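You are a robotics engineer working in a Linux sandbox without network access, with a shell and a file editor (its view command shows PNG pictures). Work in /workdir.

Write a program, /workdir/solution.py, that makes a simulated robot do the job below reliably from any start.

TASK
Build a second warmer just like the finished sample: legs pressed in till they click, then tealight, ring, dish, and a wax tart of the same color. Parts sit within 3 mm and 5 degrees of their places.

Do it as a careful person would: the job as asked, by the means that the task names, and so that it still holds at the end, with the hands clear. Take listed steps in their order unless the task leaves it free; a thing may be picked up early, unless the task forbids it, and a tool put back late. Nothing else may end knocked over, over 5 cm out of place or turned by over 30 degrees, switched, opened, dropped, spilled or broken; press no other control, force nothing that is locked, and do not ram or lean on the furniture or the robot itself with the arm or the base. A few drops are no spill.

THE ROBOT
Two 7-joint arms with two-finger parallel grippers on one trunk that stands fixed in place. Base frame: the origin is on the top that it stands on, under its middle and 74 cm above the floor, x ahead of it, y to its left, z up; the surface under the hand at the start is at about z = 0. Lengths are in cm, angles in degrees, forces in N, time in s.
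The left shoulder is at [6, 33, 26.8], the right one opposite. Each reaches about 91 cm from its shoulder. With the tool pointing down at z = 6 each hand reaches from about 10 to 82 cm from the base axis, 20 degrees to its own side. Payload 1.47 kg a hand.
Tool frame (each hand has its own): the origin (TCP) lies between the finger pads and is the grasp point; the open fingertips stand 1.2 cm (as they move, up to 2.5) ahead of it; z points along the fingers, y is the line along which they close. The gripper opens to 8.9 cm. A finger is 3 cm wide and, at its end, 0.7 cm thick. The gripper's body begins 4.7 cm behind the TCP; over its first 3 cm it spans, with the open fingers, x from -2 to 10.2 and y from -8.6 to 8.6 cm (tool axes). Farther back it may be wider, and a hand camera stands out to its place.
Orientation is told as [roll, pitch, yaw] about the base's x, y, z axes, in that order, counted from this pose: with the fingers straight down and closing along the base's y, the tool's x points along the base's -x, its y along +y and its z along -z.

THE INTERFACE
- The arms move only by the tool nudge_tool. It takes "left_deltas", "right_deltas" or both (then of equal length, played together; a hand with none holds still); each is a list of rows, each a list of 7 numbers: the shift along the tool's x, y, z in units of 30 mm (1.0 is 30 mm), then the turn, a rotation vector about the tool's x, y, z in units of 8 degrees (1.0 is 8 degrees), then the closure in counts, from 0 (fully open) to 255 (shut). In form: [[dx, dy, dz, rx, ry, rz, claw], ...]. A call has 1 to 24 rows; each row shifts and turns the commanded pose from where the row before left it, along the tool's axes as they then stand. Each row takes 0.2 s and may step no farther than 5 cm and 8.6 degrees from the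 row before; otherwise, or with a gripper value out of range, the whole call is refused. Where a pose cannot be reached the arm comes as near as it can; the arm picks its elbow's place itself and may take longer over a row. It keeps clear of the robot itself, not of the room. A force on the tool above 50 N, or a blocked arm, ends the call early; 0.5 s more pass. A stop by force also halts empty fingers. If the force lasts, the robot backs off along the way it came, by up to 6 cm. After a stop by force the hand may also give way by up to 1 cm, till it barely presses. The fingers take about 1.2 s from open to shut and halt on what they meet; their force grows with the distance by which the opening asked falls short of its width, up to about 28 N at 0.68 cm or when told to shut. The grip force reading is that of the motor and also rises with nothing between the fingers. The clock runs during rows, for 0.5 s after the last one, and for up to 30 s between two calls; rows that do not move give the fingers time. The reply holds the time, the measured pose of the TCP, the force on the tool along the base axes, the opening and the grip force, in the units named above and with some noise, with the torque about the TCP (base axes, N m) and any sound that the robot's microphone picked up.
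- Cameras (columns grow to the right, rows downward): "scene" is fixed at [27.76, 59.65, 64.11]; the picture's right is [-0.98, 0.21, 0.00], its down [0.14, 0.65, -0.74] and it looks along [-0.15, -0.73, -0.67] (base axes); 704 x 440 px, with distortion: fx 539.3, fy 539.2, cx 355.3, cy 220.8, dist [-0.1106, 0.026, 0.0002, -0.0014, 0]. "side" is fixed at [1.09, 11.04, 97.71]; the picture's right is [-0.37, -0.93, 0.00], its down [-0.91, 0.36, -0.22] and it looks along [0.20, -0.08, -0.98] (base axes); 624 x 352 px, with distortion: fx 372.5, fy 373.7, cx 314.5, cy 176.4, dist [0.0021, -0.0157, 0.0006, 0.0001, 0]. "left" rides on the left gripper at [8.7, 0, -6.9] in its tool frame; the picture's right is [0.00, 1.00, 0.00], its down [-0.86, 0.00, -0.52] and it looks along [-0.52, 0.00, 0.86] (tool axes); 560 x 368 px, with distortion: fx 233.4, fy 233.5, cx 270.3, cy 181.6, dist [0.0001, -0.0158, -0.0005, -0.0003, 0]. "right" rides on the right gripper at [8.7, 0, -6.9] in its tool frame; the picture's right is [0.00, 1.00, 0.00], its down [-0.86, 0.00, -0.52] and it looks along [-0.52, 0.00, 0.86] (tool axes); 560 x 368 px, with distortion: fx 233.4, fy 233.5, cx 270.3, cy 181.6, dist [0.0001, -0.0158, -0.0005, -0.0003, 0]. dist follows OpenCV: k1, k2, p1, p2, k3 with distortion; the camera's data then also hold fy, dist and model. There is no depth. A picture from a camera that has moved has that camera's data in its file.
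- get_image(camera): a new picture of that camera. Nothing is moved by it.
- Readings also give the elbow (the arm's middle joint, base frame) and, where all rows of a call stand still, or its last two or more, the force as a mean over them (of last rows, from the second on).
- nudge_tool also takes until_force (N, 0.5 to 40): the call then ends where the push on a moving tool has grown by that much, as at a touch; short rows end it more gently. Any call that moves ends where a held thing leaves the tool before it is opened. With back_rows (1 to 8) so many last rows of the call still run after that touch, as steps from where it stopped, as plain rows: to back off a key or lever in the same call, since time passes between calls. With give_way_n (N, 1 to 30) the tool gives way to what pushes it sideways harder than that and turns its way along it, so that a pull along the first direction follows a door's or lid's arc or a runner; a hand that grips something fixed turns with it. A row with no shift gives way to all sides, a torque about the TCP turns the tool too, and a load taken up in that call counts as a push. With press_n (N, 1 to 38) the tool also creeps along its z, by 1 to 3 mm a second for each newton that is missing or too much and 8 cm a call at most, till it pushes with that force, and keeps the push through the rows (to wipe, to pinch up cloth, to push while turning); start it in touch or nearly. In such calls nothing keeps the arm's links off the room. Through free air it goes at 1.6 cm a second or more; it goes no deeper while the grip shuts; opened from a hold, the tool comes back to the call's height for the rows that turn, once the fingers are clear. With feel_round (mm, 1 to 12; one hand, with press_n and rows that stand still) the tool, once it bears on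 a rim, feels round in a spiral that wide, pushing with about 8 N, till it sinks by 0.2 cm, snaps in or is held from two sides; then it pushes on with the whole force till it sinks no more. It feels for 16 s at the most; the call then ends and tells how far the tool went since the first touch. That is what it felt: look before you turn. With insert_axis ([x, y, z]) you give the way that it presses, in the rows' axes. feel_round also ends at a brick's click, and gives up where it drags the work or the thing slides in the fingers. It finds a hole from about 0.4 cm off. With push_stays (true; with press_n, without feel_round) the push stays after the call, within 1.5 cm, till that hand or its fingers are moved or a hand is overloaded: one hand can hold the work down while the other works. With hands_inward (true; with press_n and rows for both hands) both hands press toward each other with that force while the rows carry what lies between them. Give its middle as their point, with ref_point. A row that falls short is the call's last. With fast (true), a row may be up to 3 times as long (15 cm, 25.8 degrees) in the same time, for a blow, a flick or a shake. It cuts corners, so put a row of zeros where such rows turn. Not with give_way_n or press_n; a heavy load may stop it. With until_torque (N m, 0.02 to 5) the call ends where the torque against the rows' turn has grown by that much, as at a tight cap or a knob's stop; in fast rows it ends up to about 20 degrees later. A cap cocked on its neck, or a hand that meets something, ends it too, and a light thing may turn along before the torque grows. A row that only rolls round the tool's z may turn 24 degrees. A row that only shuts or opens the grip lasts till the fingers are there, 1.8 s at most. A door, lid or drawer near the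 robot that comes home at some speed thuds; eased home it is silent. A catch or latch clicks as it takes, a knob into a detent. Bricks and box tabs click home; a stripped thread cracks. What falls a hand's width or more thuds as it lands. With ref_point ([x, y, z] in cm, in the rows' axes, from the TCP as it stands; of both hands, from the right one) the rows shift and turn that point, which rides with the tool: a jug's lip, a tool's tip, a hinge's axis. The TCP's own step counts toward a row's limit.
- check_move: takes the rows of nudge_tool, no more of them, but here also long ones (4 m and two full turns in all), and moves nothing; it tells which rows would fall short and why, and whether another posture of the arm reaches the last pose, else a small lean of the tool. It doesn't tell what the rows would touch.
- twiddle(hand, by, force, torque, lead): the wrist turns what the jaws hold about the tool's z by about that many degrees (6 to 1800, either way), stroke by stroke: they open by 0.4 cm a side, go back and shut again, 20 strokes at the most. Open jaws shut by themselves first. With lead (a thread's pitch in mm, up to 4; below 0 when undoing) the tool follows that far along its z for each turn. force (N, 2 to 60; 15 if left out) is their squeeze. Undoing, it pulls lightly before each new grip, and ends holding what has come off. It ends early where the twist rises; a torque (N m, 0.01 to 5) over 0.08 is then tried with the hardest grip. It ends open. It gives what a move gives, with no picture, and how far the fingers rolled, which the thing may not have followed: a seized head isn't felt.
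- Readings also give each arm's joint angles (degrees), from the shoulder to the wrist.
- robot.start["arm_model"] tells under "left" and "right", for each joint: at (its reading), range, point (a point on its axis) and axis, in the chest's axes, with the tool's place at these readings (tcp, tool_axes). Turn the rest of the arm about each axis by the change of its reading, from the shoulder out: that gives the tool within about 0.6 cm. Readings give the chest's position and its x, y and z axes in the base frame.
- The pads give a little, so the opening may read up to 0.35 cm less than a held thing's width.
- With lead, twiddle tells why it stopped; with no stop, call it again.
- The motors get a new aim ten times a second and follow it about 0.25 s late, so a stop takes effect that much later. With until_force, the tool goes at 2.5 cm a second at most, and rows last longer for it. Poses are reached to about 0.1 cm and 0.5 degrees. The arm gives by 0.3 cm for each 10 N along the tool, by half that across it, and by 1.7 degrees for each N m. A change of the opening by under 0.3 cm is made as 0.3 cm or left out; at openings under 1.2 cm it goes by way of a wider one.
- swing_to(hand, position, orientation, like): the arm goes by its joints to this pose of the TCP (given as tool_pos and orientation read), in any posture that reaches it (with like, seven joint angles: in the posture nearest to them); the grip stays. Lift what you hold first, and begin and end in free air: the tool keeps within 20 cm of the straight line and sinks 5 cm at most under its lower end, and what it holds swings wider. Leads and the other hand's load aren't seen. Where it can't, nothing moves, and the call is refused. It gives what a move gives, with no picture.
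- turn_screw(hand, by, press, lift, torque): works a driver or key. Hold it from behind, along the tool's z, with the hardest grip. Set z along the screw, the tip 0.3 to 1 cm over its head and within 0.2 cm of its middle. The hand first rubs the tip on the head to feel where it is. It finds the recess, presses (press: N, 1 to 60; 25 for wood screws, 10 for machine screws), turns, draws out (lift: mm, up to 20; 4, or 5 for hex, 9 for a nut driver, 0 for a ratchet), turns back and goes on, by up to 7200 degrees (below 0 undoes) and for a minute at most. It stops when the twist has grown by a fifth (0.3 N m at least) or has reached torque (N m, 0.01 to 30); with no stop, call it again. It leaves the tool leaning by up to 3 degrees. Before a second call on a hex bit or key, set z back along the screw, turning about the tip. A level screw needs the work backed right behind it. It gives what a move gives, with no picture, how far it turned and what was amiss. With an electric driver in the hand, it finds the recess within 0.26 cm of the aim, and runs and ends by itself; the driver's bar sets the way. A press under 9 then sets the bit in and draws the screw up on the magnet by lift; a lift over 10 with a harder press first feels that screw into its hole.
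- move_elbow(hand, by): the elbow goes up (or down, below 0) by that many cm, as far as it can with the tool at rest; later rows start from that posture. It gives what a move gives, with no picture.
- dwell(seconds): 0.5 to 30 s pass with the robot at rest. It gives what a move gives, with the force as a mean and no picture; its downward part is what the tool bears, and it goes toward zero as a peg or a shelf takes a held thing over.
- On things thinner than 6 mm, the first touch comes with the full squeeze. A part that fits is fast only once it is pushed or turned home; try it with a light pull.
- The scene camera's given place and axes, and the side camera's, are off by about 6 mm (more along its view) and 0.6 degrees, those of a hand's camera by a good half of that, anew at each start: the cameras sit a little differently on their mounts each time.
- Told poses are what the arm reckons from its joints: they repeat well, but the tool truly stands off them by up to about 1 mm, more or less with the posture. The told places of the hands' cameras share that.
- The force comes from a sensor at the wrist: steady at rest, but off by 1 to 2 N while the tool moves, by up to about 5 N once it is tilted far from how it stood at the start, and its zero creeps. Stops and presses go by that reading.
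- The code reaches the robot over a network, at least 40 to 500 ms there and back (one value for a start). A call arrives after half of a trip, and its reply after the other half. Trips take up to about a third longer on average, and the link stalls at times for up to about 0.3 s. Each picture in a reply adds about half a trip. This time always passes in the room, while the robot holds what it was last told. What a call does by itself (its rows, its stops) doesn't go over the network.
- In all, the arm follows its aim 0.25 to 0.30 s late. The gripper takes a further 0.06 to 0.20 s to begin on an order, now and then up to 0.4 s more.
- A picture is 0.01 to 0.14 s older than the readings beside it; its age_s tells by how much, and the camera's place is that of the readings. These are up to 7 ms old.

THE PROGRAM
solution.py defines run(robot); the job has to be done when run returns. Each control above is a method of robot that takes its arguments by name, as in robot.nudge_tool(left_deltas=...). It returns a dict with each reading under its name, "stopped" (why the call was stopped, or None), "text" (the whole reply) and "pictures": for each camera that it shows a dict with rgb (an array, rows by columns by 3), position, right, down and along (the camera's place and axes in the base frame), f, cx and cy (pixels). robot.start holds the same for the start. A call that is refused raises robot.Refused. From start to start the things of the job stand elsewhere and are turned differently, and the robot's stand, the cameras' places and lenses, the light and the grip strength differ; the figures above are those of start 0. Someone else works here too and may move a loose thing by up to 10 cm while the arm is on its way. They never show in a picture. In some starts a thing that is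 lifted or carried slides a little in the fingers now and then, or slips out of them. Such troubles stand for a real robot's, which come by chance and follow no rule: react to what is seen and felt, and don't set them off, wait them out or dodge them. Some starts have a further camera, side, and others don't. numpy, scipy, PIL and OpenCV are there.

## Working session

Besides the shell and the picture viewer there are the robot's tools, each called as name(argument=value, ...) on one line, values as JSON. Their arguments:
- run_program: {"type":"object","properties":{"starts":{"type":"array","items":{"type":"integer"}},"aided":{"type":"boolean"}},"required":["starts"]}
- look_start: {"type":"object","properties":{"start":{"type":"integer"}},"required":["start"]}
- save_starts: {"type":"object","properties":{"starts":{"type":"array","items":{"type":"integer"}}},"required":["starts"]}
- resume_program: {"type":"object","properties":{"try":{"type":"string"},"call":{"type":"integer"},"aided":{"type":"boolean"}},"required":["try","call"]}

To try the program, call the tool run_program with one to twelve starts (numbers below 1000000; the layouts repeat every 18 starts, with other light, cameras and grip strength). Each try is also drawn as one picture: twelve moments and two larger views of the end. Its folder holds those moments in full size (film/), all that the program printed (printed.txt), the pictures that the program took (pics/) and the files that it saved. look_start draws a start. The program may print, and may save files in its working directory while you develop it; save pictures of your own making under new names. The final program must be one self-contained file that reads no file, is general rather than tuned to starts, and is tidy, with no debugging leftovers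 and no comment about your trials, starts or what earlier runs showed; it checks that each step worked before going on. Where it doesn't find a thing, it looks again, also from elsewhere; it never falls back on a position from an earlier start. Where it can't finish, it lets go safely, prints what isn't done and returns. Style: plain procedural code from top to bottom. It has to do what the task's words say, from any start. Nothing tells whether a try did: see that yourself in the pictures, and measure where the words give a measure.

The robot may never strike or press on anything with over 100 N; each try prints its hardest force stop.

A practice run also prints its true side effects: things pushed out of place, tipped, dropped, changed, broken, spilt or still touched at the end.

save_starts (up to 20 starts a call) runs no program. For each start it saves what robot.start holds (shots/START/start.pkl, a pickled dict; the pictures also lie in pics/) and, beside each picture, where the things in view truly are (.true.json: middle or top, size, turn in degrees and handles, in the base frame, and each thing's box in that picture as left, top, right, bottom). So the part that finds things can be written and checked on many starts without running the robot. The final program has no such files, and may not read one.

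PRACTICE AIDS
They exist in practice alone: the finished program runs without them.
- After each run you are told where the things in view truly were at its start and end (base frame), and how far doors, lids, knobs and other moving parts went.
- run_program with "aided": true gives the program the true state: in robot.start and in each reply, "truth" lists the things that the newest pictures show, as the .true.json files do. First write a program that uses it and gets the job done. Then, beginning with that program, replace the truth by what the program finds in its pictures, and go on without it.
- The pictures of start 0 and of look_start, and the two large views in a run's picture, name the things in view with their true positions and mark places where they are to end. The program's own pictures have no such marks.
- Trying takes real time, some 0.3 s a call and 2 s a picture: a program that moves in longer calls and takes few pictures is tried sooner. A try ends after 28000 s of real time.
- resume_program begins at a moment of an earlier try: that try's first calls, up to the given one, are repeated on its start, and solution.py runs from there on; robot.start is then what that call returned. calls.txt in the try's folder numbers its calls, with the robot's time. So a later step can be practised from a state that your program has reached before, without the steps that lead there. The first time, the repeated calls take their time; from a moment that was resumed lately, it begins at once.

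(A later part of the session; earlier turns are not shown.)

```bash
cd /workdir && cat dev/p4_job.py
```

```text
# ---------------------------------------------------------------- finding the things

def survey():
    """Look over the whole table with both hands, each time from other places, and note where things seem to be."""
    shift = (0, 1, -1)[now.surveys % 3]
    now.surveys += 1
    pictures = []
    for hand in HANDS:
        for x, y, yaw in SURVEY_VIEWS:
            position = np.array([x + 3 * shift, (y - 4 * shift) * SIDE[hand], 38.0])
            if go_to(hand, (position, tool_axes((yaw + 12 * shift) * SIDE[hand], 25))):
                pictures.append(look(hand))
    if not pictures:
        raise Setback("the hands could not look over the table")
    now.overview = pictures
    samples = [position for _, position in spot("sample", pictures) if not now.filled or gap(position, now.base[0]) > 9]
    if not samples:
        raise Setback("the sample was not found")
    now.sample = samples[0]
    now.wax = wax_color(now.overview, now.sample + 15 * UP) if now.wax is None else now.wax
    if now.wax is None:
        raise Setback("the color of the sample's tart could not be told")
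    found = {name: loose_spots(name, now.overview) for name in ("base", "fallen leg", *PARTS)}
    if not found["base"] and not now.base:
        raise Setback("the base was not found")
    now.standing = [position for score, position in found["leg"] if score > 0.3]
    found["leg"] += [(0.3 * score, position) for score, position in found.pop("fallen leg")]
    now.sightings = {name: likeliest(name, spots) for name, spots in found.items()}
    now.base = now.base or (now.sightings["base"][0], np.eye(3))
    now.bulk = map_bulky_things(now.overview, [now.sample, now.base[0], *now.sightings["base"][:1], *ROBOT_FEET])
    note("survey", now.sample, now.wax, "standing", len(now.standing), *[f"{k} {found[k][0][0]:.2f} {found[k][0][1][:2].round()}" for k in found if found[k] and k != "sample"])  # dev


def likeliest(name, spots):
    """The few best of these places; those that were searched in vain count less, those near a drop more."""
    def worth(spot):
        score, position = spot
        score *= 0.4 ** sum(kind == name and gap(position, other) < 5 for kind, other in now.searched)
        return score * (1 + 2 * any(kind == name and gap(position, other) < 25 for kind, other in now.drops))

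    return [position for _, position in sorted(spots, key=worth, reverse=True)[:4]]


def forget(kind, position):
    now.sightings[kind] = [other for other in now.sightings[kind] if gap(other, position) > 2.5]


def expect(kind, position):
    """Make this the first place at which a part of this kind is looked for."""
    forget(kind, position)
    now.sightings[kind].insert(0, position * [1, 1, 0])


def is_loose(position, name):
    """Whether a thing seen here is on its own, rather than a part of the sample, the robot or the work."""
    in_work = name != "base" and now.filled and gap(position, now.base[0]) < 5
    in_robot = name != "fallen leg" and min(gap(position, foot) for foot in ROBOT_FEET) < 6.5
    return gap(position, now.sample) > 6.5 and not in_work and not in_robot


def was_dropped(kind):
    return any(other == kind for other, _ in now.drops)


def loose_spots(name, pictures, middle=(35, 0), reach=100):
    """Like spot, for things that are on their own."""
    looks = "dropped tealight" if name == "tealight" and was_dropped(name) else name
    return [(score, position) for score, position in spot(looks, pictures, middle, reach) if is_loose(position, name)]


def moved_edges(edges, offset):
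    return [edge._replace(at=tuple(np.add(edge.at, offset))) for edge in edges]


def work_edges(with_dish=True):
    """The edges of the warmer as far as it is built, from the bottom up."""
    gone = [HOLES[hole] for hole in now.filled]
    edges = [edge for edge in EDGES["base"] if edge.at not in gone]
    if "tealight" in now.placed:
        edges = edges[:2] + moved_edges(EDGES["tealight"], PARTS["tealight"].seat * UP)
    for hole in gone:
        edges += moved_edges(EDGES["leg"], hole + PARTS["leg"].seat * UP)
    if "ring" in now.placed:
        edges += [Edge(((4.5, 9.6), (4.5, 10.4)), "blue", 1, FAR, solid=True), Edge(((4.5, 10.4),), "light", 0, NEAR)]
        edges += [Edge(((0.33, 10.4),), "light", -1, at=hole, weight=2.0) for hole in HOLES]
        edges += [Edge(((2.5, 10.4),), "light", 0)] * ("dish" not in now.placed)
    if "dish" in now.placed and with_dish:
        edges += moved_edges(EDGES["dish"], PARTS["dish"].seat * UP)
    return edges


def measure_work(picture):
    """Measure the warmer near where it stood before, and tell whether it was there."""
    quality, pose = fit(work_edges(), [picture], [(now.base[0] * [1, 1, 0], now.base[1])], (0.5, 0.5, 0.1, 0, 0, 3))
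    note("work", quality, pose[0], bearing(pose[1][:, 0]) % 120, truth="base")  # dev
    now.lost = quality < 0.42
    now.base = now.base if now.lost else pose
    return not now.lost


def find_work():
    """Find the base, with all that is on it, wherever it stands now."""
    hands = [hand for hand in HANDS if not now.load or hand != now.load.hand]
    for attempt, view_cost in enumerate((effort, at_wind(90), effort, at_wind(270))):
        for position in [now.base[0]] + now.sightings["base"][:2] * (attempt > 1):
            picture = look_at(position + 3 * UP, 26 + 4 * attempt, hands, view_cost)
            if measure_work(picture):
                return
            for _, guess in loose_spots("base", [picture], position, 14)[:2]:
                quality, pose = fit_any_turn(work_edges(), [picture], [(guess, np.eye(3))], (1, 1, 0.3, 0, 0, 10), 180)
                note("find work", quality, pose[0], bearing(pose[1][:, 0]) % 120, truth="base")  # dev
                if quality > 0.55:
                    now.base, now.lost = pose, False
                    return
        if attempt:
            survey()
    raise Setback("the base was not found")


def calibrate(hand):
    """Learn how the camera truly sits on the hand, from the base seen at four turns of the wrist."""
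    pictures = [look_at(now.base[0] + 2.4 * UP, distance, [hand], at_wind(wind))
                for wind, distance in ((50, 17), (135, 24), (225, 17), (310, 24))]
    flat = now.base[0] * [1, 1, 0], now.base[1]
    quality, pose = refine(EDGES["base"], pictures, flat, (1, 1, 0, 0, 0, 10), 22, calibrate=True)
    note("calibrate", hand, quality, now.mount[hand], pose[0], truth="base")  # dev
    if quality < 0.75:
        now.mount[hand], now.lost = np.zeros(6), True
        raise Setback("the views of the base do not agree")
    now.base = pose
    now.calibrated.add(hand)


def get_ready():
    if not now.base:
        survey()
    if now.lost:
        find_work()
    for hand in HANDS[::-1]:
        if hand not in now.calibrated:
            calibrate(hand)


def tilt_of(pose):
    return float(np.degrees(np.arccos(np.clip(pose[1][2, 2], -1, 1))))


def is_upright(pose):
    return tilt_of(pose) < 37


def is_lying(pose):
    return 37 <= tilt_of(pose) < 143


def resting(kind, tilt):
    """The pose of a part that rests on the table at the origin, with its top tipped this far toward -x."""
    part, axes = PARTS[kind], turn("y", -tilt)
    return (part.radius if 45 < tilt < 135 else part.height / 2) * UP - part.height / 2 * axes[:, 2], axes


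def middle_of(kind, pose):
    return place(pose, PARTS[kind].height / 2 * UP)


def leeway(kind, pose):
    """How freely a loose part's pose may be fitted: most parts stand flat on the table."""
    if kind == "ring" or pose[0][2] > 1.5 or not is_upright(pose):
        return 0.5, 0.5, 0.2, 2, 2, 3
    return 0.5, 0.5, 0, 0, 0, 0


def spots_near(kind, picture, near):
    return sorted(loose_spots(kind, [picture], near, 13), key=lambda entry: gap(entry[1], near) / 40 - entry[0])


def recognize(kind, picture, near):
    """The pose of a loose part in the picture, within reach of a position, or None."""
    for _, position in spots_near(kind, picture, near)[:3]:
        if kind == "ring":
            guesses = [(position + height * UP, np.eye(3)) for height in (0, 1)]
            guesses += [(position + 0.6 * UP, spin(0.15 * heading(way))) for way in range(0, 360, 45)]
            quality, pose = fit_any_turn(EDGES[kind], [picture], guesses, (1, 1, 0.6, 5, 5, 10))
        else:
            guess = position + (1.3 if kind == "leg" else 0) * UP, np.eye(3)
            quality, pose = fit(EDGES[kind], [picture], [guess], (1, 1, 0, 0, 0, 0))
        note("recognize", kind, quality, pose[0], truth=kind)  # dev
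        if quality > (0.65 if kind == "leg" else 0.5):
            return pose
    return None


def recognize_dropped(kind, picture, near):
    """The pose of a part that may have landed any way up, or None, and pictures from all round it."""
    rests = [resting(kind, tilt) for tilt in LANDINGS[kind]]
    landings = [(rest, angle) for rest in rests for angle in range(0, 360, 30 if is_lying(rest) else 360)]
    for position in [position for score, position in spots_near(kind, picture, near) if score > 0.2][:2]:
        pictures = [look_at(position + UP, 19, HANDS, from_side(position, heading(way))) for way in (0, 120, 240)]
        fits = [refine(DROPPED_EDGES[kind], pictures, chain((middle, turn("z", angle)), rest),
                       (1, 1, 0.1, 0, 0, 15) if is_lying(rest) else (1, 1, 0, 0, 0, 0), 10)
                for _, middle in loose_spots(kind, pictures, position, 4)[:1] for rest, angle in landings]
        quality, pose = max(fits, key=lambda result: result[0], default=(0, None))
        note("dropped", kind, quality, "rival", max([q for q, p in fits if p[1][:, 2] @ pose[1][:, 2] < 0.8], default=0), pose and tilt_of(pose), pose and pose[1][:, 2], pose and middle_of(kind, pose))  # dev
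        if pose and quality > (0.35 if is_lying(pose) else 0.45):
            return pose, pictures
    return None, [picture]


def leg_stands_at(picture, pose):
    quality, seen = fit(EDGES["leg"], [without_standing_legs(picture)], [pose], (0.2, 0.2, 0.2, 3, 3, 0), 5)
    note("leg stands", quality, seen[0] - pose[0], pose[0])  # dev
    return quality > 0.6 and gap(seen[0], pose[0]) < 0.4


def without_standing_legs(picture):
    """A copy of the picture in which the legs that stand in the block, the base and the sample are blanked out."""
    picture = SimpleNamespace(**{**vars(picture), "clear": picture.clear.copy()})
    for position in [leg * [1, 1, 0] for leg in now.standing] + [place(now.base, HOLES[hole]) for hole in now.filled]:
        cover(picture, cylinder(0.9, 2, 11) + position)
    cover(picture, cylinder(4.5, 5, 14) + now.sample)
    return picture


def recognize_fallen_leg(picture, near):
    """The pose of a leg that lies near this position, or None, and pictures from both its sides."""
    bar = brass_bar(without_standing_legs(picture), near, 16)
    if bar is None:
        return None, [picture]
    middle, side = bar.mean(0), unit(np.cross(bar[1] - bar[0], UP))
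    pictures = [without_standing_legs(look_at(middle, 20, HANDS, from_side(middle, way))) for way in (side, -side)]
    bars = [brass_bar(picture, middle, 10) for picture in pictures]
    axes = [(bar.mean(0), unit(bar[1] - bar[0])) for bar in bars if bar is not None]
    if len(axes) == 2:
        axes.append(cross_bars(pictures, bars))
    guesses = [lying(middle - 4.3 * way, way) for middle, direction in axes for way in (direction, -direction)]
    fits = [refine(EDGES["leg"], pictures, guess, (1, 1, 1, 10, 10, 10), 8) for guess in guesses]
    quality, pose = max(fits, key=lambda result: result[0], default=(0, None))
    note("fallen", *[round(q, 2) for q, _ in fits], pose and pose[1][:, 2], pose and place(pose, 4.6 * UP), truth=pose and "lying")  # dev
    return lying(pose[0], pose[1][:, 2]) if quality > 0.55 and not is_upright(pose) else None, pictures


def recognize_leg(picture, near, surveyed):
    """The same for any leg.  One that has dropped into a hole of the base stays there, to be pressed home."""
    for hole in set(range(3)) - set(now.filled) if gap(near, now.base[0]) < 15 else ():
        if leg_stands_at(picture, seat_pose("leg", hole)):
            now.filled.append(hole)
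            now.clicked = False
            raise Setback("the leg has dropped into a hole of the base")
    others = [leg for leg in now.standing if gap(leg, near) > 1]
    if len(now.filled) + len(now.standing) < 3 and len(others) == len(now.standing):
        if now.vacated and leg_stands_at(picture, now.vacated):
            now.standing.append(now.vacated[0])
            return now.vacated, [picture]
        pose, pictures = recognize_fallen_leg(picture, near)
        if pose:
            return pose, pictures
    pose = recognize("leg", picture, near)
    if surveyed and not pose:
        now.standing = others
    block_moved = pose and not surveyed and all(gap(leg, pose[0]) > 1.8 for leg in now.standing)
    return None if block_moved else pose, [picture]


def find_part(kind):
    """Look at a loose part from near; where it is gone, look again from farther, then everywhere.
    Gives its pose and the pictures of it."""
    for attempt in range(3):
        if attempt:
            find_work()
            survey()
        for position, distance in product(now.sightings[kind][:1 + attempt], (22, 34)):
            picture = look_at(position + PARTS[kind].height / 2 * UP, distance)
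            forget(kind, position)
            if kind == "leg":
                pose, pictures = recognize_leg(picture, position, attempt > 0)
            elif kind in DROPPED_EDGES and was_dropped(kind):
                pose, pictures = recognize_dropped(kind, picture, position)
            else:
                pose, pictures = recognize(kind, picture, position), [picture]
            if pose:
                expect(kind, middle_of(kind, pose))
                return pose, pictures
            now.searched.append((kind, position))
    raise Setback(f"the {kind} was not found")


# ---------------------------------------------------------------- choosing grips

def held_pose(kind, lean, side=1, twist=0):
    """Where an upright part is to sit in the tool frame.  Its x axis points to the camera's side;
    the ring is held by its wall, on either side and at a twist from midway between two holes."""
    part, axes = PARTS[kind], tool_axes(180, lean)
    tips = max(part.height - part.depth, 0.12 + 1.6 * abs(np.sin(np.radians(lean)))) * UP
    if kind == "ring":
        tips[1] = 3.25 * side
    elif kind == "leg":
        tips[0] = 1.5 * np.sin(np.radians(lean))
    else:
        tips[0] = 0.6 * np.sign(lean) if lean else 0.4 * (kind != "tart")
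    held = inverse((tips - tip_length(part.width) * axes[:, 2], axes))
    return chain(held, (0 * UP, turn("z", 30 * side + twist))) if kind == "ring" else held


def fallen_hold(along, lean, yaw=0):
    """The same for a leg that lies on the table: it is taken this far from its foot, with the hand
    leaning toward its pin (above 0) or its foot, and with the camera toward its foot (yaw 0) or its pin."""
< truncated lines 309-652 >
...    move(hand, [raised(goal, 1.6)], 0.6, until_force=4)
        left = lower(hand, raised(goal, -0.6), 3, 2.2) - 0.6
        note("feel", kind, radius, way, "left", left, bool(now.reading["stopped"]), "off", (measured(hand)[0] - goal[0])[:2])  # dev
        check_load()
        if not now.reading["stopped"] or left > (1.25 if kind == "ring" and now.load.tries > 1 else 2):
            break
        if left < seated or now.clicked:
            return
        if kind == "leg":
            seated = max(seated, min(left - 0.5, 0.8))
        move(hand, [raised(now.aim[hand], 0.8)], 0.4)
    move(hand, [raised(now.aim[hand], PARTS[kind].hover)], 2.0)
    now.load.tries -= 1
    give_up(hand, tool, f"the {kind} did not go into its seat")


def press(hand, deepest):
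    """Press straight down until there is a click, then ease off.  The arm bends aside under the
    load, so each step steers it back."""
    start, at_rest = measured(hand), np.array(now.reading[hand + "_ft_force"])
    shift, twist = np.zeros(3), np.zeros(3)
    for _ in range(25):
        (position, axes), force = measured(hand), now.reading[hand + "_ft_force"] - at_rest
        if now.clicked or force[2] > 42 or start[0][2] - position[2] > deepest:
            break
        step = np.r_[(start[0] - position + 0.015 * force)[:2], -0.17]
        swing = 0.7 * spin_between(axes, start[1])
        nudge(hand, step, swing)
        shift, twist = shift + step, twist + swing
    note("press", _, position - start[0], "F", force, now.clicked)  # dev
    nudge(hand, (measured(hand)[0] - start[0]) * UP - shift, -twist)


def withstands_pull(hand, at_rest):
    """Whether the leg in the fingers is home already: a light pull then takes up the weight of the base."""
    nudge(hand, 0.45 * UP, np.zeros(3))
    pull = at_rest - now.reading[hand + "_ft_force"][2]
    nudge(hand, -0.45 * UP, np.zeros(3))
    note("pull", pull, now.reading[hand + "_ft_force"][2] - at_rest)  # dev
    return pull > 2.5


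def press_on_shoulder(hole):
    """Take a leg that stands in its hole by its pin, and press it home with the fingertips."""
    held = (LEG_SHOULDER + 0.45 + tip_length(0.6)) * UP, tool_axes(180)
    choices = []
    for hand, angle in product(HANDS, range(0, 360, 15)):
        tool = chain(seat_pose("leg", hole, angle), inverse(held))
        choices.append((hazard(hand, tool, 3.2, obstacles(without=tool[0])) + effort(hand, tool), hand, angle, tool))
    for _, hand, angle, tool in shortlist(choices):
        if go_to(hand, raised(tool, 4.0), [raised(tool, -1.5)], 3.2):
            set_opening(hand, 3.2)
            measure_work(look(hand))
            lower(hand, chain(seat_pose("leg", hole, angle), inverse(held)), 3, 1.0)
            at_rest = now.reading[hand + "_ft_force"][2]
            set_opening(hand, 0)
            has_pin = opening(hand) > 0.25
            note("pin", opening(hand))  # dev
            if has_pin:
                press(hand, 1.0)
                now.clicked = now.clicked or withstands_pull(hand, at_rest)
            let_go(hand, 2.6)
            if not has_pin:
                now.filled.remove(hole)
                expect("leg", now.base[0])
                raise Setback("the leg did not stay in its hole")
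            return


def press_leg_in(hole, tool):
    hand = now.load.hand
    feel_in(tool)
    press(hand, 0.45)
    now.filled.append(hole)
    let_go(hand, 2.0)


def set_on_seat(tool):
    """Lower the load onto its seat and let go.  Where the fingers meet the warmer first, as they do
    in the dish, the load is let go from there."""
    hand, kind = now.load.hand, now.load.kind
    short = max(0, FINGER_STOP.get(kind, 0) - lowest_tip(tool, opening(hand)))
    move(hand, [raised(tool, max(12.0 - PARTS[kind].seat, 3.5))], 2.0)
    check_load()
    feel_in(raised(tool, short))
    move(hand, [raised(now.aim[hand], 0.35 if short and kind == "tart" else 0.05)], 0.2)
    now.on_warmer = True
    let_go(hand, 0.35 if kind == "tart" else 0.7)


def set_down():
    """Put the load on a bare place of the table."""
    hand, kind = now.load.hand, now.load.kind
    choice = carry_to(spare_places(hand, kind, now.load.pose))
    if not choice:
        out_of_reach(f"there is no place to set the {kind} down")
    pose = chain(choice[2], now.load.pose)
    look(hand)
    tool = off_the_table(chain(pose, inverse(now.load.pose)), opening(hand))
    left = lower(hand, raised(tool, -0.2), 3, 1.5)
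    note("set down", kind, "left", left, pose[0])  # dev
    check_load()
    if left > 0.7:
        give_up(hand, tool, f"something lies where the {kind} was to be set down")
    expect(kind, middle_of(kind, pose))
    now.spares.append(middle_of(kind, pose))
    if kind == "leg" and is_upright(pose):
        now.standing.append(pose[0])
    let_go(hand, 1.2)


def sits_right(kind, picture):
    """Whether the picture shows the part on its seat."""
    now.placed.append(kind)
    measure_work(picture)
    now.placed.pop()
    seat = seat_pose(kind)
    quality, pose = fit(EDGES[kind], [picture], [seat], (0.3, 0.3, 0.1, 5, 5, 3 * (kind == "ring")))
    note("seated", kind, quality, pose[0] - seat[0], tilt_of(pose), pose[0], truth=kind)  # dev
    in_place = gap(pose[0], seat[0]) < 0.3 and pose[0][2] < seat[0][2] + 0.35 and tilt_of(pose) < 5
    return quality > 0.45 and (in_place or kind == "tart")


def recognize_perched(kind, pictures):
    """The pose of a part that lies askew on the warmer or leans on it, or None."""
    guesses = [chain(now.base, (radius * heading(way) + height * UP, spin(np.radians(tilt) * heading(way + 90))))
               for radius, height, tilt in PERCHES[kind] for way in range(0, 360, 30 if radius else 360)]
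    spread = 1, 1, 0.6, 8, 8, 10 * (kind == "ring")
    quality, pose = (fit_any_turn if kind == "ring" else fit)(EDGES[kind], pictures, guesses, spread)
    note("perched", kind, quality, chain(inverse(now.base), pose)[0], tilt_of(pose), pose[0], truth=kind)  # dev
    return pose if quality > 0.45 else None


def install_leg(count):
    """Go on until this many legs have clicked home."""
    if len(now.filled) < count:
        hole, _, tool = fetch("leg")
        press_leg_in(hole, tool)
    if not now.clicked:
        press_on_shoulder(now.filled[-1])
    if not now.clicked:
        raise Setback("the leg did not click")


def fetch(kind):
    """Bring a part over its seat, by way of the table where one grip will not do."""
    now.misses = []
    for _ in range(4):
        if not now.load:
            pick_up(kind)
        elif now.lost:
            find_work()
        now.clicked = False
        hand = now.load.hand
        if now.load.tries > 0 and seat_cost(hand, kind, now.load.pose) < np.inf:
            choice = carry_to(seat_choices(hand, kind, now.load.pose))
            if choice:
                return choice[0], choice[1], line_up(*choice[:2])
            now.misses.append(hand)
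        set_down()
    out_of_reach(f"the {kind} could not be brought to the warmer")


def sinkage(tool, gape):
    """How far the fingertips would be in the table or in the base at this pose."""
    across = np.outer((-1, 1), (gape / 2, gape / 2 + 0.7)).ravel()
    tips = place(tool, list(product((-1.5, 0, 1.5), across, [tip_length(gape)])))
    return max(0, *(0.12 + 2.4 * (gap(tip, now.base[0]) < 5.5) - tip[2] for tip in tips))


def take_back(kind, pose):
    """Take a part that does not sit right off the warmer, with the fingers as clear of the legs as may be."""
    part, balls, legs, choices = PARTS[kind], obstacles(without=now.base[0]), np.array(leg_balls()), []
    gape = 3.2 if kind == "ring" else part.gape
    stances = [(0, pose)] + [(1, (middle_of(kind, pose) - part.height / 2 * UP, now.base[1]))] * (kind != "ring")
    for (cost, stance), side, angle in product(stances, (1, -1) if kind == "ring" else (1,), range(0, 360, 15)):
        tool = chain(chain(stance, (0 * UP, turn("z", angle))), inverse(held_pose(kind, 0, side)))
        room, sunk = min(clearance(backed(tool, distance), gape, legs) for distance in (0, 2, 4)), sinkage(tool, gape)
        cost, tool = cost + 6 * max(0, 0.8 - room) + 8 * sunk, raised(tool, min(sunk, 0.3))
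        for hand in HANDS if room > -0.6 else ():
            choices.append((cost + approach_hazard(hand, tool, gape, balls) + effort(hand, tool), hand, tool))
    for _, hand, tool in shortlist(choices):
        if go_to(hand, backed(tool, part.hover), [tool, raised(tool, part.hover)], gape):
            note("take back", kind, hand, _, "lean", lean_of(tool), clearance(tool, gape, legs), lowest_tip(tool, gape), sinkage(tool, gape))  # dev
            set_opening(hand, gape)
            now.lost = True
            lift(kind, hand, close_on(kind, hand, chain(inverse(tool), pose), tool))
            move(hand, [raised(now.aim[hand], max(1.0, 11.0 - pose[0][2]))], 0.6, until_force=5)
            return
    out_of_reach(f"no hand can reach the {kind}")


def install(kind):
    """Put a part on its seat and look whether it sits right.  One that is on the warmer already
    has not been felt into its seat, so it has to look right from two sides."""
    pictures, doubts = [], 1 + now.on_warmer
    if not now.on_warmer:
        set_on_seat(fetch(kind)[2])
    for way in [None] * (doubts == 1) + [0, 120, 240]:
        top = seat_pose(kind)[0] + PARTS[kind].height * UP
        pictures.append(look_at(top, 22, HANDS, effort if way is None else from_side(top, heading(way))))
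        doubts -= sits_right(kind, pictures[-1])
        if not doubts:
            now.placed.append(kind)
            now.on_warmer = now.shaken = False
            return
        if now.lost:
            find_work()
    pose = kind in PERCHES and recognize_perched(kind, pictures)
    if pose:
        take_back(kind, pose)
    else:
        now.on_warmer = False
        now.sightings[kind].append(now.base[0])
    raise Setback(f"the {kind} did not sit right")


def stack_up_to(kind):
    """Go on until this part sits right.  After a drop onto the warmer, the part below is looked at again."""
    if now.shaken and now.placed and not now.on_warmer:
        if now.load:
            set_down()
        now.placed.pop()
        now.on_warmer, now.shaken = True, False
    while kind not in now.placed:
        install(STACK[len(now.placed)])


def slide_tart(position, way):
    """Slide the tart along the floor of the dish, with the shut fingertips resting on its top."""
    top, balls = position + (PARTS["tart"].height + tip_length(0)) * UP, obstacles(without=position)
    tools = [(hand, (top, tool_axes(yaw))) for hand, yaw in product(HANDS, range(0, 360, 15))]
    choices = [(hazard(hand, tool, 0, balls) + effort(hand, tool), hand, tool) for hand, tool in tools]
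    for _, hand, tool in shortlist(choices):
        if go_to(hand, raised(tool, 3.0), [raised(tool, -0.8)]):
            set_opening(hand, 0)
            lower(hand, raised(tool, -0.5), 2, 1.2)
            touched = now.reading["stopped"]
            if touched:
                play(hand, [[0, 0, 0, 0, 0, 0, now.claw[hand]]] * 3, press_n=2.5)
                now.aim[hand] = measured(hand)
                move(hand, [(now.aim[hand][0] + way, now.aim[hand][1])], 0.06, press_n=2.5)
                now.aim[hand] = measured(hand)
            move(hand, [raised(now.aim[hand], 4.0)], 1.0)
            set_opening(hand, 5.0)
            return
    out_of_reach("no hand can reach the tart")


def center_tart():
    """See to it that the tart stands in the middle, both of the dish and of the whole warmer."""
    for view_cost in (effort, effort, at_wind(90), effort):
        picture = look_at(seat_pose("tart")[0] + PARTS["tart"].height * UP, 18, HANDS, view_cost)
        if not measure_work(picture):
            find_work()
            continue
        now.base = fit(work_edges(with_dish=False), [picture], [now.base], (0.3, 0.3, 0.1, 0, 0, 2))[1]
        (_, dish), (quality, tart) = (fit(EDGES[kind], [picture], [seat_pose(kind)], (0.5, 0.5, 0, 0, 0, 0), 15)
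                                      for kind in ("dish", "tart"))
        way = ((now.base[0] + dish[0]) / 2 - tart[0]) * [1, 1, 0]
        note("center", quality, "dish", (dish[0] - now.base[0])[:2], "tart", (tart[0] - now.base[0])[:2], np.linalg.norm(way))  # dev
        if quality > 0.4 and np.linalg.norm(way) < 0.14:
            return
        if quality > 0.4:
            slide_tart(tart[0], way)
    raise Setback("the tart is not in the middle of the dish")


def recover():
    """Come to a state from which the next try can begin."""
    for hand in set(HANDS) - now.parked:
        now.aim[hand] = measured(hand)
        if not now.load or now.load.hand != hand:
            set_opening(hand, max(opening(hand) + 0.8, 3.2))
        if now.aim[hand][0][2] < 20:
            move(hand, [raised(now.aim[hand], 5.0)], 1.5)
        if now.reading[hand + "_joint angles"][5] < 0:
            unwind(hand)
        elif now.reading[hand + "_elbow"][2] < 32:
            raise_elbow(hand)


def persist(step, *arguments):
    """Do a step, trying again after each setback, and tell whether it was done."""
    for attempt in range(8):
        try:
            if attempt:
                recover()
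            check_load()
            step(*arguments)
            return True
        except (Setback, now.robot.Refused) as setback:
            print(f"Setback: {setback}.")
    return False


def put_away():
    """Be rid of the load: on a bare place, or else straight down from where the hand is."""
    hand = now.load.hand
    try:
        set_down()
    except Setback:
        if now.load:
            position, axes = measured(hand)
            now.aim[hand] = position, axes
            lower(hand, off_the_table((position * [1, 1, 0], axes), opening(hand)), 3, 3.0)
            let_go(hand, 1.2)


def tidy_up():
    recover()
    if now.load:
        put_away()
    for hand in HANDS:
        park(hand)


def run(robot):
    vars(now).update(robot=robot, reading=robot.start, claw=dict.fromkeys(HANDS, 0), parked=set(), calibrated=set(),
                     mount=dict.fromkeys(HANDS, np.zeros(6)), base=None, lost=True, wax=None, surveys=0, failures=[],
                     misses=[], searched=[], drops=[], spares=[], parking=list(PARKING),
                     filled=[], placed=[], vacated=None, load=None, on_warmer=False, shaken=False, clicked=False)
    now.aim = {hand: measured(hand) for hand in HANDS}
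    for hand in HANDS:
        move(hand, [raised(now.aim[hand], max(0, 36 - now.aim[hand][0][2]))])
    steps = [("finding the parts", get_ready)] + [(f"leg {count}", install_leg, count) for count in (1, 2, 3)]
    steps += [(kind, stack_up_to, kind) for kind in STACK]
    steps += [("centering the tart", center_tart)]
    while steps and persist(*steps[0][1:]):
        steps.pop(0)
    persist(tidy_up)
    print("Not done: " + ", ".join(step[0] for step in steps) + "." if steps else "The warmer is built.")
```

```bash
cd /workdir && sed -n 305,655p dev/p4_job.py
```

```text
def fallen_hold(along, lean, yaw=0):
    """The same for a leg that lies on the table: it is taken this far from its foot, with the hand
    leaning toward its pin (above 0) or its foot, and with the camera toward its foot (yaw 0) or its pin."""
    axes = turn("y", lean) @ tool_axes(yaw)
    tips = (along - 1.5 * np.cos(np.radians(lean)) * np.clip(lean / 25, -1, 1)) * heading(0)
    tool = off_the_table((tips - tip_length(PARTS["leg"].width) * axes[:, 2], axes), PARTS["leg"].width)
    return chain(inverse(tool), lying(0.68 * UP, heading(0)))


def tipped_hold(kind, tilt, lean):
    """The same for any other part that has tipped over.  A hand that leans far enough takes it
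    in a corner of the pads, and can then give it a quarter turn toward upright."""
    axes = tool_axes(180 * (lean > 0), lean)
    corner = -1.6 * np.sign(lean), 0, tip_length(PARTS[kind].width)
    return chain(inverse((0.12 * UP - axes @ corner, axes)), resting(kind, tilt))


def grips(kind, pose):
    """The ways to take a part that is at this pose, as (cost, held pose, whether it is firm, tool poses)."""
    if kind == "leg" and not is_upright(pose):
        firm = product((2.8, 4.0, 5.2, 6.2, 7.2), (-50, -35, -18, 0, 18, 35, 45, 55))
        for (along, lean), yaw in product([*firm, *END_GRIPS], (0, 180)):
            held, cost = fallen_hold(along, lean, yaw), abs(along - 5.5) / 3 + min(abs(lean), abs(lean - 55)) / 25
            yield cost, held, (along, lean) not in END_GRIPS, [off_the_table(chain(pose, inverse(held)), 2.3)]
        return
    if not is_upright(pose):
        leans = (0, 55), (1, 62), (1, -30), (2, -36), (20, 0)
        holds = [(cost, tipped_hold(kind, tilt_of(pose), lean)) for cost, lean in leans]
    elif kind == "ring":
        holds = [(abs(twist) / 40, held_pose(kind, 0, side, twist)) for side in (1, -1) for twist in (0, -30, 30)]
    else:
        holds = [(abs(lean) / 8, held_pose(kind, lean)) for lean in (0, 15, -15, 30, -30, 42)]
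    for cost, held in holds:
        angles = range(0, 360, 360 if is_lying(pose) else 120 if kind == "ring" else 15)
        tools = [chain((pose[0], pose[1] @ turn("z", angle)), inverse(held)) for angle in angles]
        yield cost, held, True, tools
        for tool in tools if kind == "ring" and lean_of(tools[0]) > 4 else ():
            tips = place(tool, tip_length(PARTS[kind].width) * UP)
            level = tips + (tip_length(PARTS[kind].width) - 0.15) * UP, tool_axes(tool_yaw(tool[1]))
            if tips[2] > 1.0:
                yield cost + 6, chain(inverse(level), pose), True, [level]


def lean_of(pose):
    """How far the hand leans at this pose; of a held pose, how far it must lean for the part to be upright."""
    return 180 - tilt_of(pose)


def seats(kind, held):
    """The ways to put a part that is held like this in its place, as (cost, hole, turn on the base)."""
    if lean_of(held) > {"leg": 60, "dish": 20}.get(kind, 8) or (kind == "leg" and inverse(held)[0][2] < 5.5):
        return []
    if kind == "leg":
        return [(0, hole, angle) for hole in range(3) if hole not in now.filled for angle in range(0, 360, 15)]
    if kind == "tart":
        return [(0, None, angle) for angle in range(0, 360, 15)]
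    return [(2 * (angle % 120 > 0), None, angle) for angle in range(0, 360, 60 if kind == "dish" else 120)]


def seat_pose(kind, hole=None, angle=0):
    offset = PARTS[kind].seat * UP + (0 if hole is None else HOLES[hole])
    return chain(now.base, (offset, turn("z", angle)))


def seat_choices(hand, kind, held):
    """The seats that this hand might reach, as (cost, hand, hole, turn, tool pose)."""
    part, choices = PARTS[kind], []
    balls = obstacles(None if kind == "leg" else now.base[0])
    for cost, hole, angle in seats(kind, held):
        tool = chain(seat_pose(kind, hole, angle), inverse(held))
        cost += hazard(hand, tool, part.width + 1.5, balls) + strain(hand, raised(tool, part.hover))
        choices.append((cost + abs(wrist_wind(hand, tool) - 180) / 200, hand, hole, angle, tool))
    return choices


def seat_cost(hand, kind, held):
    return min((choice[0] for choice in seat_choices(hand, kind, held)), default=np.inf)


def can_seat(hand, kind, held):
    """Ask the robot whether this hand could bring a part that is held like this to its seat."""
    make_room(hand)
    return any(checked_route(hand, raised(tool, PARTS[kind].hover), [raised(tool, -0.8)])
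               for *_, tool in shortlist(seat_choices(hand, kind, held), 12))


def spare_places(hand, kind, held):
    """Bare places where this hand could set the part down for a better grip, like seat_choices.
    The last resort is the place that it came from."""
    part, balls = PARTS[kind], obstacles()
    choices = [(40, hand, None, None, chain(now.load.source, inverse(held)))]
    if kind == "leg":
        rest, better = lying(np.array([-4.6, 0, 0.68]), heading(0)), fallen_hold(6.2, 55)
    else:
        tilt = next((tilt for tilt in (0, 90) if lean_of(chain(resting(kind, tilt), inverse(held))) < 66), 180)
        rest, better = resting(kind, tilt), tipped_hold(kind, tilt, 55) if tilt else held_pose(kind, 0)
    last_hold = better if kind == "leg" else held_pose(kind, 0)
    takers = {other: min(seat_cost(other, kind, last_hold) + 6 * now.misses.count(other), 20) for other in HANDS}
    room = np.vstack([circle(radius, 0.5)[::3] for radius in np.arange(1, max(part.radius, -rest[0][0]) + 4)])
    for x, y in product(range(22, 52, 4), range(-44, 45, 4)):
        position = np.array([x, y, 0.0])
        distance, crowding = gap(position, now.base[0]), 30 * clutter(now.overview, room + position).mean()
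        if distance < 13 or crowding > 6:
            continue
        crowding += 2 * sum(gap(position, spare) < 6 for spare in now.spares)
        poses = [chain((position, turn("z", angle)), rest) for angle in range(0, 360, 45)]
        onward = [min(takers[other] + approach_hazard(other, chain(pose, inverse(better)), part.gape, balls)
                      for other in HANDS) for pose in poses]
        for pose, again in zip(poses, onward if is_lying(rest) else [min(onward)] * len(poses)):
            tool = off_the_table(chain(pose, inverse(held)), part.gape)
            cost = crowding + distance / 30 + min(again, 25) + hazard(hand, tool, part.gape, balls)
            choices.append((cost + abs(wrist_wind(hand, tool) - 180) / 200, hand, None, None, tool))
    return choices


def approach_hazard(hand, tool, width, balls):
    return hazard(hand, tool, width, balls) + hazard(hand, backed(tool, 7.5), width, balls) / 2


def crowding_at(tool, kind, gape, pictures):
    """The cost of what lies on the table where the open fingertips would be."""
    tips = place(tool, [(x, side * (gape / 2 + y), tip_length(gape) - z) for x in np.linspace(-1.9, 1.9, 7)
                        for y, z in ((0, 0), (0.5, 0), (1.1, 0), (1.5, 1.8)) for side in (-1, 1)])
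    low = tips[tips[:, 2] < (1.15 if kind == "ring" else 2.7)] * [1, 1, 0] + 0.9 * UP
    if not len(low):
        return 0.0
    return (24 * clutter(pictures + now.overview, low) + 3 * clutter(pictures, low)).sum() / len(tips)


def choose_grip(kind, pose, pictures):
    """Bring a hand near the part, for the best grip that is in reach, if any: one that also leads
    to the seat, else one to set the part down from, else one to drag it clear with."""
    gape, balls, choices = PARTS[kind].gape, obstacles(without=pose[0]), []
    if kind == "leg" and not is_upright(pose):
        gape, balls = 2.3, tight_obstacles()
    for (cost, held, firm, tools), hand in product(grips(kind, pose), HANDS):
        onward = seat_cost(hand, kind, held) if firm else 11
        if firm and (kind != "leg" or not is_upright(pose)):
            onward = min(onward, 7 - cost / 2)
        onward += 4 * now.misses.count(hand)
        for tool in tools if onward < np.inf else ():
            risk = approach_hazard(hand, tool, gape, balls)
            if risk < np.inf:
                risk += crowding_at(tool, kind, gape, pictures) * (1 if is_upright(pose) else 2)
                choices.append((cost + onward + risk + effort(hand, tool), hand, held, tool, firm))
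    seatable = {}
    for _, hand, held, tool, firm in shortlist(choices, 40):
        if kind == "leg" and is_upright(pose):
            if (hand, id(held)) not in seatable:
                seatable[hand, id(held)] = can_seat(hand, kind, held)
            if not seatable[hand, id(held)]:
                continue
        if go_to(hand, backed(tool, 7.5), [tool, raised(tool, 4)], gape):
            note("grip", kind, hand, "cost", _, "yaw", tool_yaw(tool[1]), "lean", lean_of(tool), "crowd", crowding_at(tool, kind, gape, pictures), "at", inverse(held)[0], firm)  # dev
            set_opening(hand, gape)
            return hand, held, tool, firm
    return None


# ---------------------------------------------------------------- handling the parts

def lower(hand, goal, force, slow):
    """Go to the goal, the last part slowly, but stop at a touch.  Gives the way that is left."""
    way = now.aim[hand][0] - goal[0]
    length = np.linalg.norm(way)
    if length < slow + 0.1 or move(hand, [(goal[0] + way * slow / length, goal[1])], 0.6, until_force=force + 1):
        move(hand, [goal], 0.1, until_force=force)
    return float(np.linalg.norm(measured(hand)[0] - goal[0]))


def give_up(hand, tool, text):
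    """Note a pose as one that did not work, so that the next try goes another way."""
    now.failures.append((hand, tool))
    raise Setback(text)


def close_on(kind, hand, held, tool):
    """Have a last look at the part, and shut the fingers on it.  Gives its pose."""
    pose = chain(tool, held)
    tipped = kind != "leg" and not is_upright(pose)
    quality, seen = fit((DROPPED_EDGES if tipped else EDGES)[kind], [look(hand)], [pose], leeway(kind, pose))
    note("pregrasp", kind, quality, seen[0], truth=kind)  # dev
    if quality < (0.28 if tipped else 0.45):
        give_up(hand, tool, f"the {kind} is no longer where it was")
    if is_lying(pose):
        pose = lying(seen[0], seen[1][:, 2])
    else:
        pose = seen if kind == "ring" else (seen[0], pose[1])
    tool = off_the_table(chain(pose, inverse(held)), opening(hand))
    move(hand, [backed(tool, 4.5 if kind == "leg" else 2.5)], 2.0, until_force=6)
    short = np.inf if now.reading["stopped"] else lower(hand, tool, 4, 0.6)
    if short > (0.13 if kind == "ring" and now.reading["stopped"] else 0.3):
        give_up(hand, tool, f"the fingers did not get round the {kind}")
    set_opening(hand, 0)
    return pose


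def lift(kind, hand, pose):
    """Check that the fingers hold the part, which is at this pose, and lift it clear."""
    if abs(opening(hand) - PARTS[kind].width) > 0.35:
        give_up(hand, measured(hand), f"the fingers did not close on the {kind}")
    held, tries = chain(inverse(measured(hand)), pose), 1 if kind == "tealight" else 2
    now.load = SimpleNamespace(kind=kind, hand=hand, pose=held, taken=held, source=pose, tries=tries)
    now.on_warmer = False
    if kind == "leg" and is_upright(pose):
        now.standing, now.vacated = [leg for leg in now.standing if gap(leg, pose[0]) > 2], pose
    forget(kind, middle_of(kind, pose))
    move(hand, [raised(now.aim[hand], 3.0)], 1.5)
    check_load()


def drag_clear(hand, pose, pictures):
    """Slide a lying leg, held by its end, toward where there is most room round it."""
    tool, balls = now.aim[hand], tight_obstacles()

    def cost(way):
        swept = place(pose, np.outer(np.arange(0.5, 9, 0.7), UP))[:, None] + np.outer(np.arange(1, 7, 0.7), way)
        risk = min(hazard(hand, (tool[0] + 4.5 * way, tool[1]), 3.0, balls), 20)
        risk += 60 * max(0, 0.4 - room_around(swept, balls))
        return 20 * clutter(pictures, swept[:, 2:] * [1, 1, 0] + 0.7 * UP).mean() + risk

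    way = min((heading(bearing(pose[1][:, 2]) + angle) for angle in range(0, 360, 30)), key=cost)
    move(hand, [(tool[0] + 4.5 * way + 0.1 * UP, tool[1])], 0.5, until_force=6)
    note("drag", way, opening(hand), measured(hand)[0] - tool[0])  # dev
    forget("leg", middle_of("leg", pose))
    expect("leg", middle_of("leg", pose) + measured(hand)[0] - tool[0])
    let_go(hand, 1.5)


def shove_clear(pose, pictures):
    """Push a lying leg along its axis with the side of the shut fingers, and tell whether a hand could."""
    balls, choices = tight_obstacles(), []
    for (end, sign), side, lean, yaw, length in product(((0, 1), (9.2, -1)), (1, -1), (0, 10, 18), (0, 180), (8, 5.5)):
        way = sign * heading(bearing(pose[1][:, 2]))
        outward = side * np.cross(way, UP)
        axes = turn("z", bearing(outward)) @ turn("y", lean) @ tool_axes(yaw)
        tips = place(pose, end * UP) + 1.35 * outward - 1.7 * way - 0.5 * UP
        tool = off_the_table((tips - tip_length(0) * axes[:, 2], axes), 0)
        ahead = place(pose, (9.2 - end) * UP) + np.outer(np.arange(1, length, 0.7), way)
        behind = tips + np.outer(np.linspace(-1.5, 1.5, 5), outward)
        cost = sum(20 * clutter(pictures + now.overview, points * [1, 1, 0] + 0.7 * UP).mean()
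                   for points in (ahead, behind))
        cost += 60 * max(0, 0.4 - room_around(ahead, balls)) + lean / (8 if end else 16) - length
        for hand in HANDS:
            risk = max(approach_hazard(hand, (tool[0] + step * way, axes), 0, balls)
                       for step in np.linspace(0, length, 6))
            choices.append((cost + risk + effort(hand, tool), hand, tool, (tool[0] + length * way, axes)))
    for _, hand, tool, goal in shortlist(choices):
        if go_to(hand, backed(tool, 7.5), [tool, goal, backed(goal, 7.5)], 0):
            set_opening(hand, 0)
            if lower(hand, tool, 3, 3.0) > 0.3:
                give_up(hand, tool, "the fingers did not get behind the leg")
            move(hand, [goal], 0.4, until_force=5)
            note("shove", hand, "cost", _, "lean", lean_of(tool), goal[0] - tool[0], measured(hand)[0] - tool[0], now.reading[hand + "_ft_force"])  # dev
            forget("leg", middle_of("leg", pose))
            expect("leg", middle_of("leg", pose) + 0.8 * (measured(hand)[0] - tool[0]))
            move(hand, [backed(now.aim[hand], 7.5)], 1.5)
            set_opening(hand, 3.2)
            return True
    return False


def pick_up(kind):
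    """Find a loose part and take it.  A leg that lies too near to something is dragged or pushed
    clear first; one that is out of reach has to wait till its neighbor is gone."""
    for _ in range(4):
        if now.lost:
            find_work()
        pose, pictures = find_part(kind)
        middle, grip = middle_of(kind, pose), choose_grip(kind, pose, pictures)
        now.lost = not is_upright(pose) and gap(middle, now.base[0]) < 12
        if grip:
            hand, held, tool, firm = grip
            pose = close_on(kind, hand, held, tool)
            if firm:
                lift(kind, hand, pose)
                return
            drag_clear(hand, pose, pictures)
        elif kind != "leg" or is_upright(pose) or not shove_clear(pose, pictures):
            neighbors = sorted((leg for leg in now.standing if gap(leg, middle) > 1), key=lambda leg: gap(leg, middle))
            now.sightings["leg"][:0] = neighbors[:1]
            out_of_reach(f"no hand can reach the {kind}")
    raise Setback(f"the {kind} could not be got clear")


def check_load():
    """Where the load is gone from the fingers, note where to look for it."""
    load = now.load
    if load and opening(load.hand) < PARTS[load.kind].width - 0.6:
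        now.load, below = None, measured(load.hand)[0]
        expect(load.kind, below)
        now.drops.append((load.kind, below))
        now.on_warmer = load.kind != "leg" and gap(below, now.base[0]) < 8
        now.shaken = now.shaken or now.on_warmer
        raise Setback(f"the {load.kind} slipped out of the fingers")


def carry_to(choices):
    """Carry the load to just over the best of these places that is in reach.  Where none is,
    it may be with less margin, or once the elbow has been raised over the place."""
    hover = PARTS[now.load.kind].hover
    for margin, (_, hand, hole, angle, tool) in product((0.8, 0.2), shortlist(choices)):
        if go_to(hand, raised(tool, hover), [raised(tool, -margin)]):
            return hole, angle, tool
    for _, hand, hole, angle, tool in shortlist(choices, 4):
        if go_to(hand, raised(tool, hover)):
            raise_elbow(hand)
            note("elbow", now.reading[hand + "_elbow"], shortfall(hand, [raised(tool, -0.2)]))  # dev
            if not shortfall(hand, [raised(tool, -0.2)]):
                return hole, angle, tool
    return None


def line_up(hole, angle):
    """Bring the load exactly over its seat, and give the tool's pose for the seated part."""
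    hand, kind = now.load.hand, now.load.kind
    for _ in range(3):
        picture = look(hand)
        tool = chain(seat_pose(kind, hole, angle), inverse(now.load.pose))
        if not measure_work(picture):
            give_up(hand, tool, "the warmer is no longer where it was")
        tool = chain(seat_pose(kind, hole, angle), inverse(now.load.pose))
        off = gap(tool[0], picture.tool[0]) + 5 * np.linalg.norm(spin_between(tool[1], picture.tool[1]))
        move(hand, [raised(tool, PARTS[kind].hover)])
        check_load()
        if off < 0.6:
            return tool
    give_up(hand, tool, f"the {kind} could not be lined up")


def let_go(hand, wider):
    """Open the fingers a little, and draw the hand up and away."""
    now.load = None
    set_opening(hand, min(opening(hand) + wider, FULL_OPENING))
    move(hand, [backed(now.aim[hand], 1.5)], 0.5)
    move(hand, [raised(backed(now.aim[hand], 3.5), 4.0)])


def feel_in(tool):
    """Lower the load until it rests in its seat; where it meets a rim first, try a little to each side.
    A leg is also in its hole once it sinks well below a rim that it has met.  A ring that lands on
    the tips of the pins may have slid in the fingers, so it is first looked at again."""
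    hand, kind = now.load.hand, now.load.kind
    seated = 0.5 if kind == "tealight" else 0.42
    for radius, way in [(0, 0)] + list(product((0.13, 0.26), (0, 180, 90, 270))):
        goal = tool[0] + radius * heading(tool_yaw(tool[1]) + way), tool[1]
        move(hand, [raised(goal, 1.6)], 0.6, until_force=4)
        left = lower(hand, raised(goal, -0.6), 3, 2.2) - 0.6
        note("feel", kind, radius, way, "left", left, bool(now.reading["stopped"]), "off", (measured(hand)[0] - goal[0])[:2])  # dev
        check_load()
```

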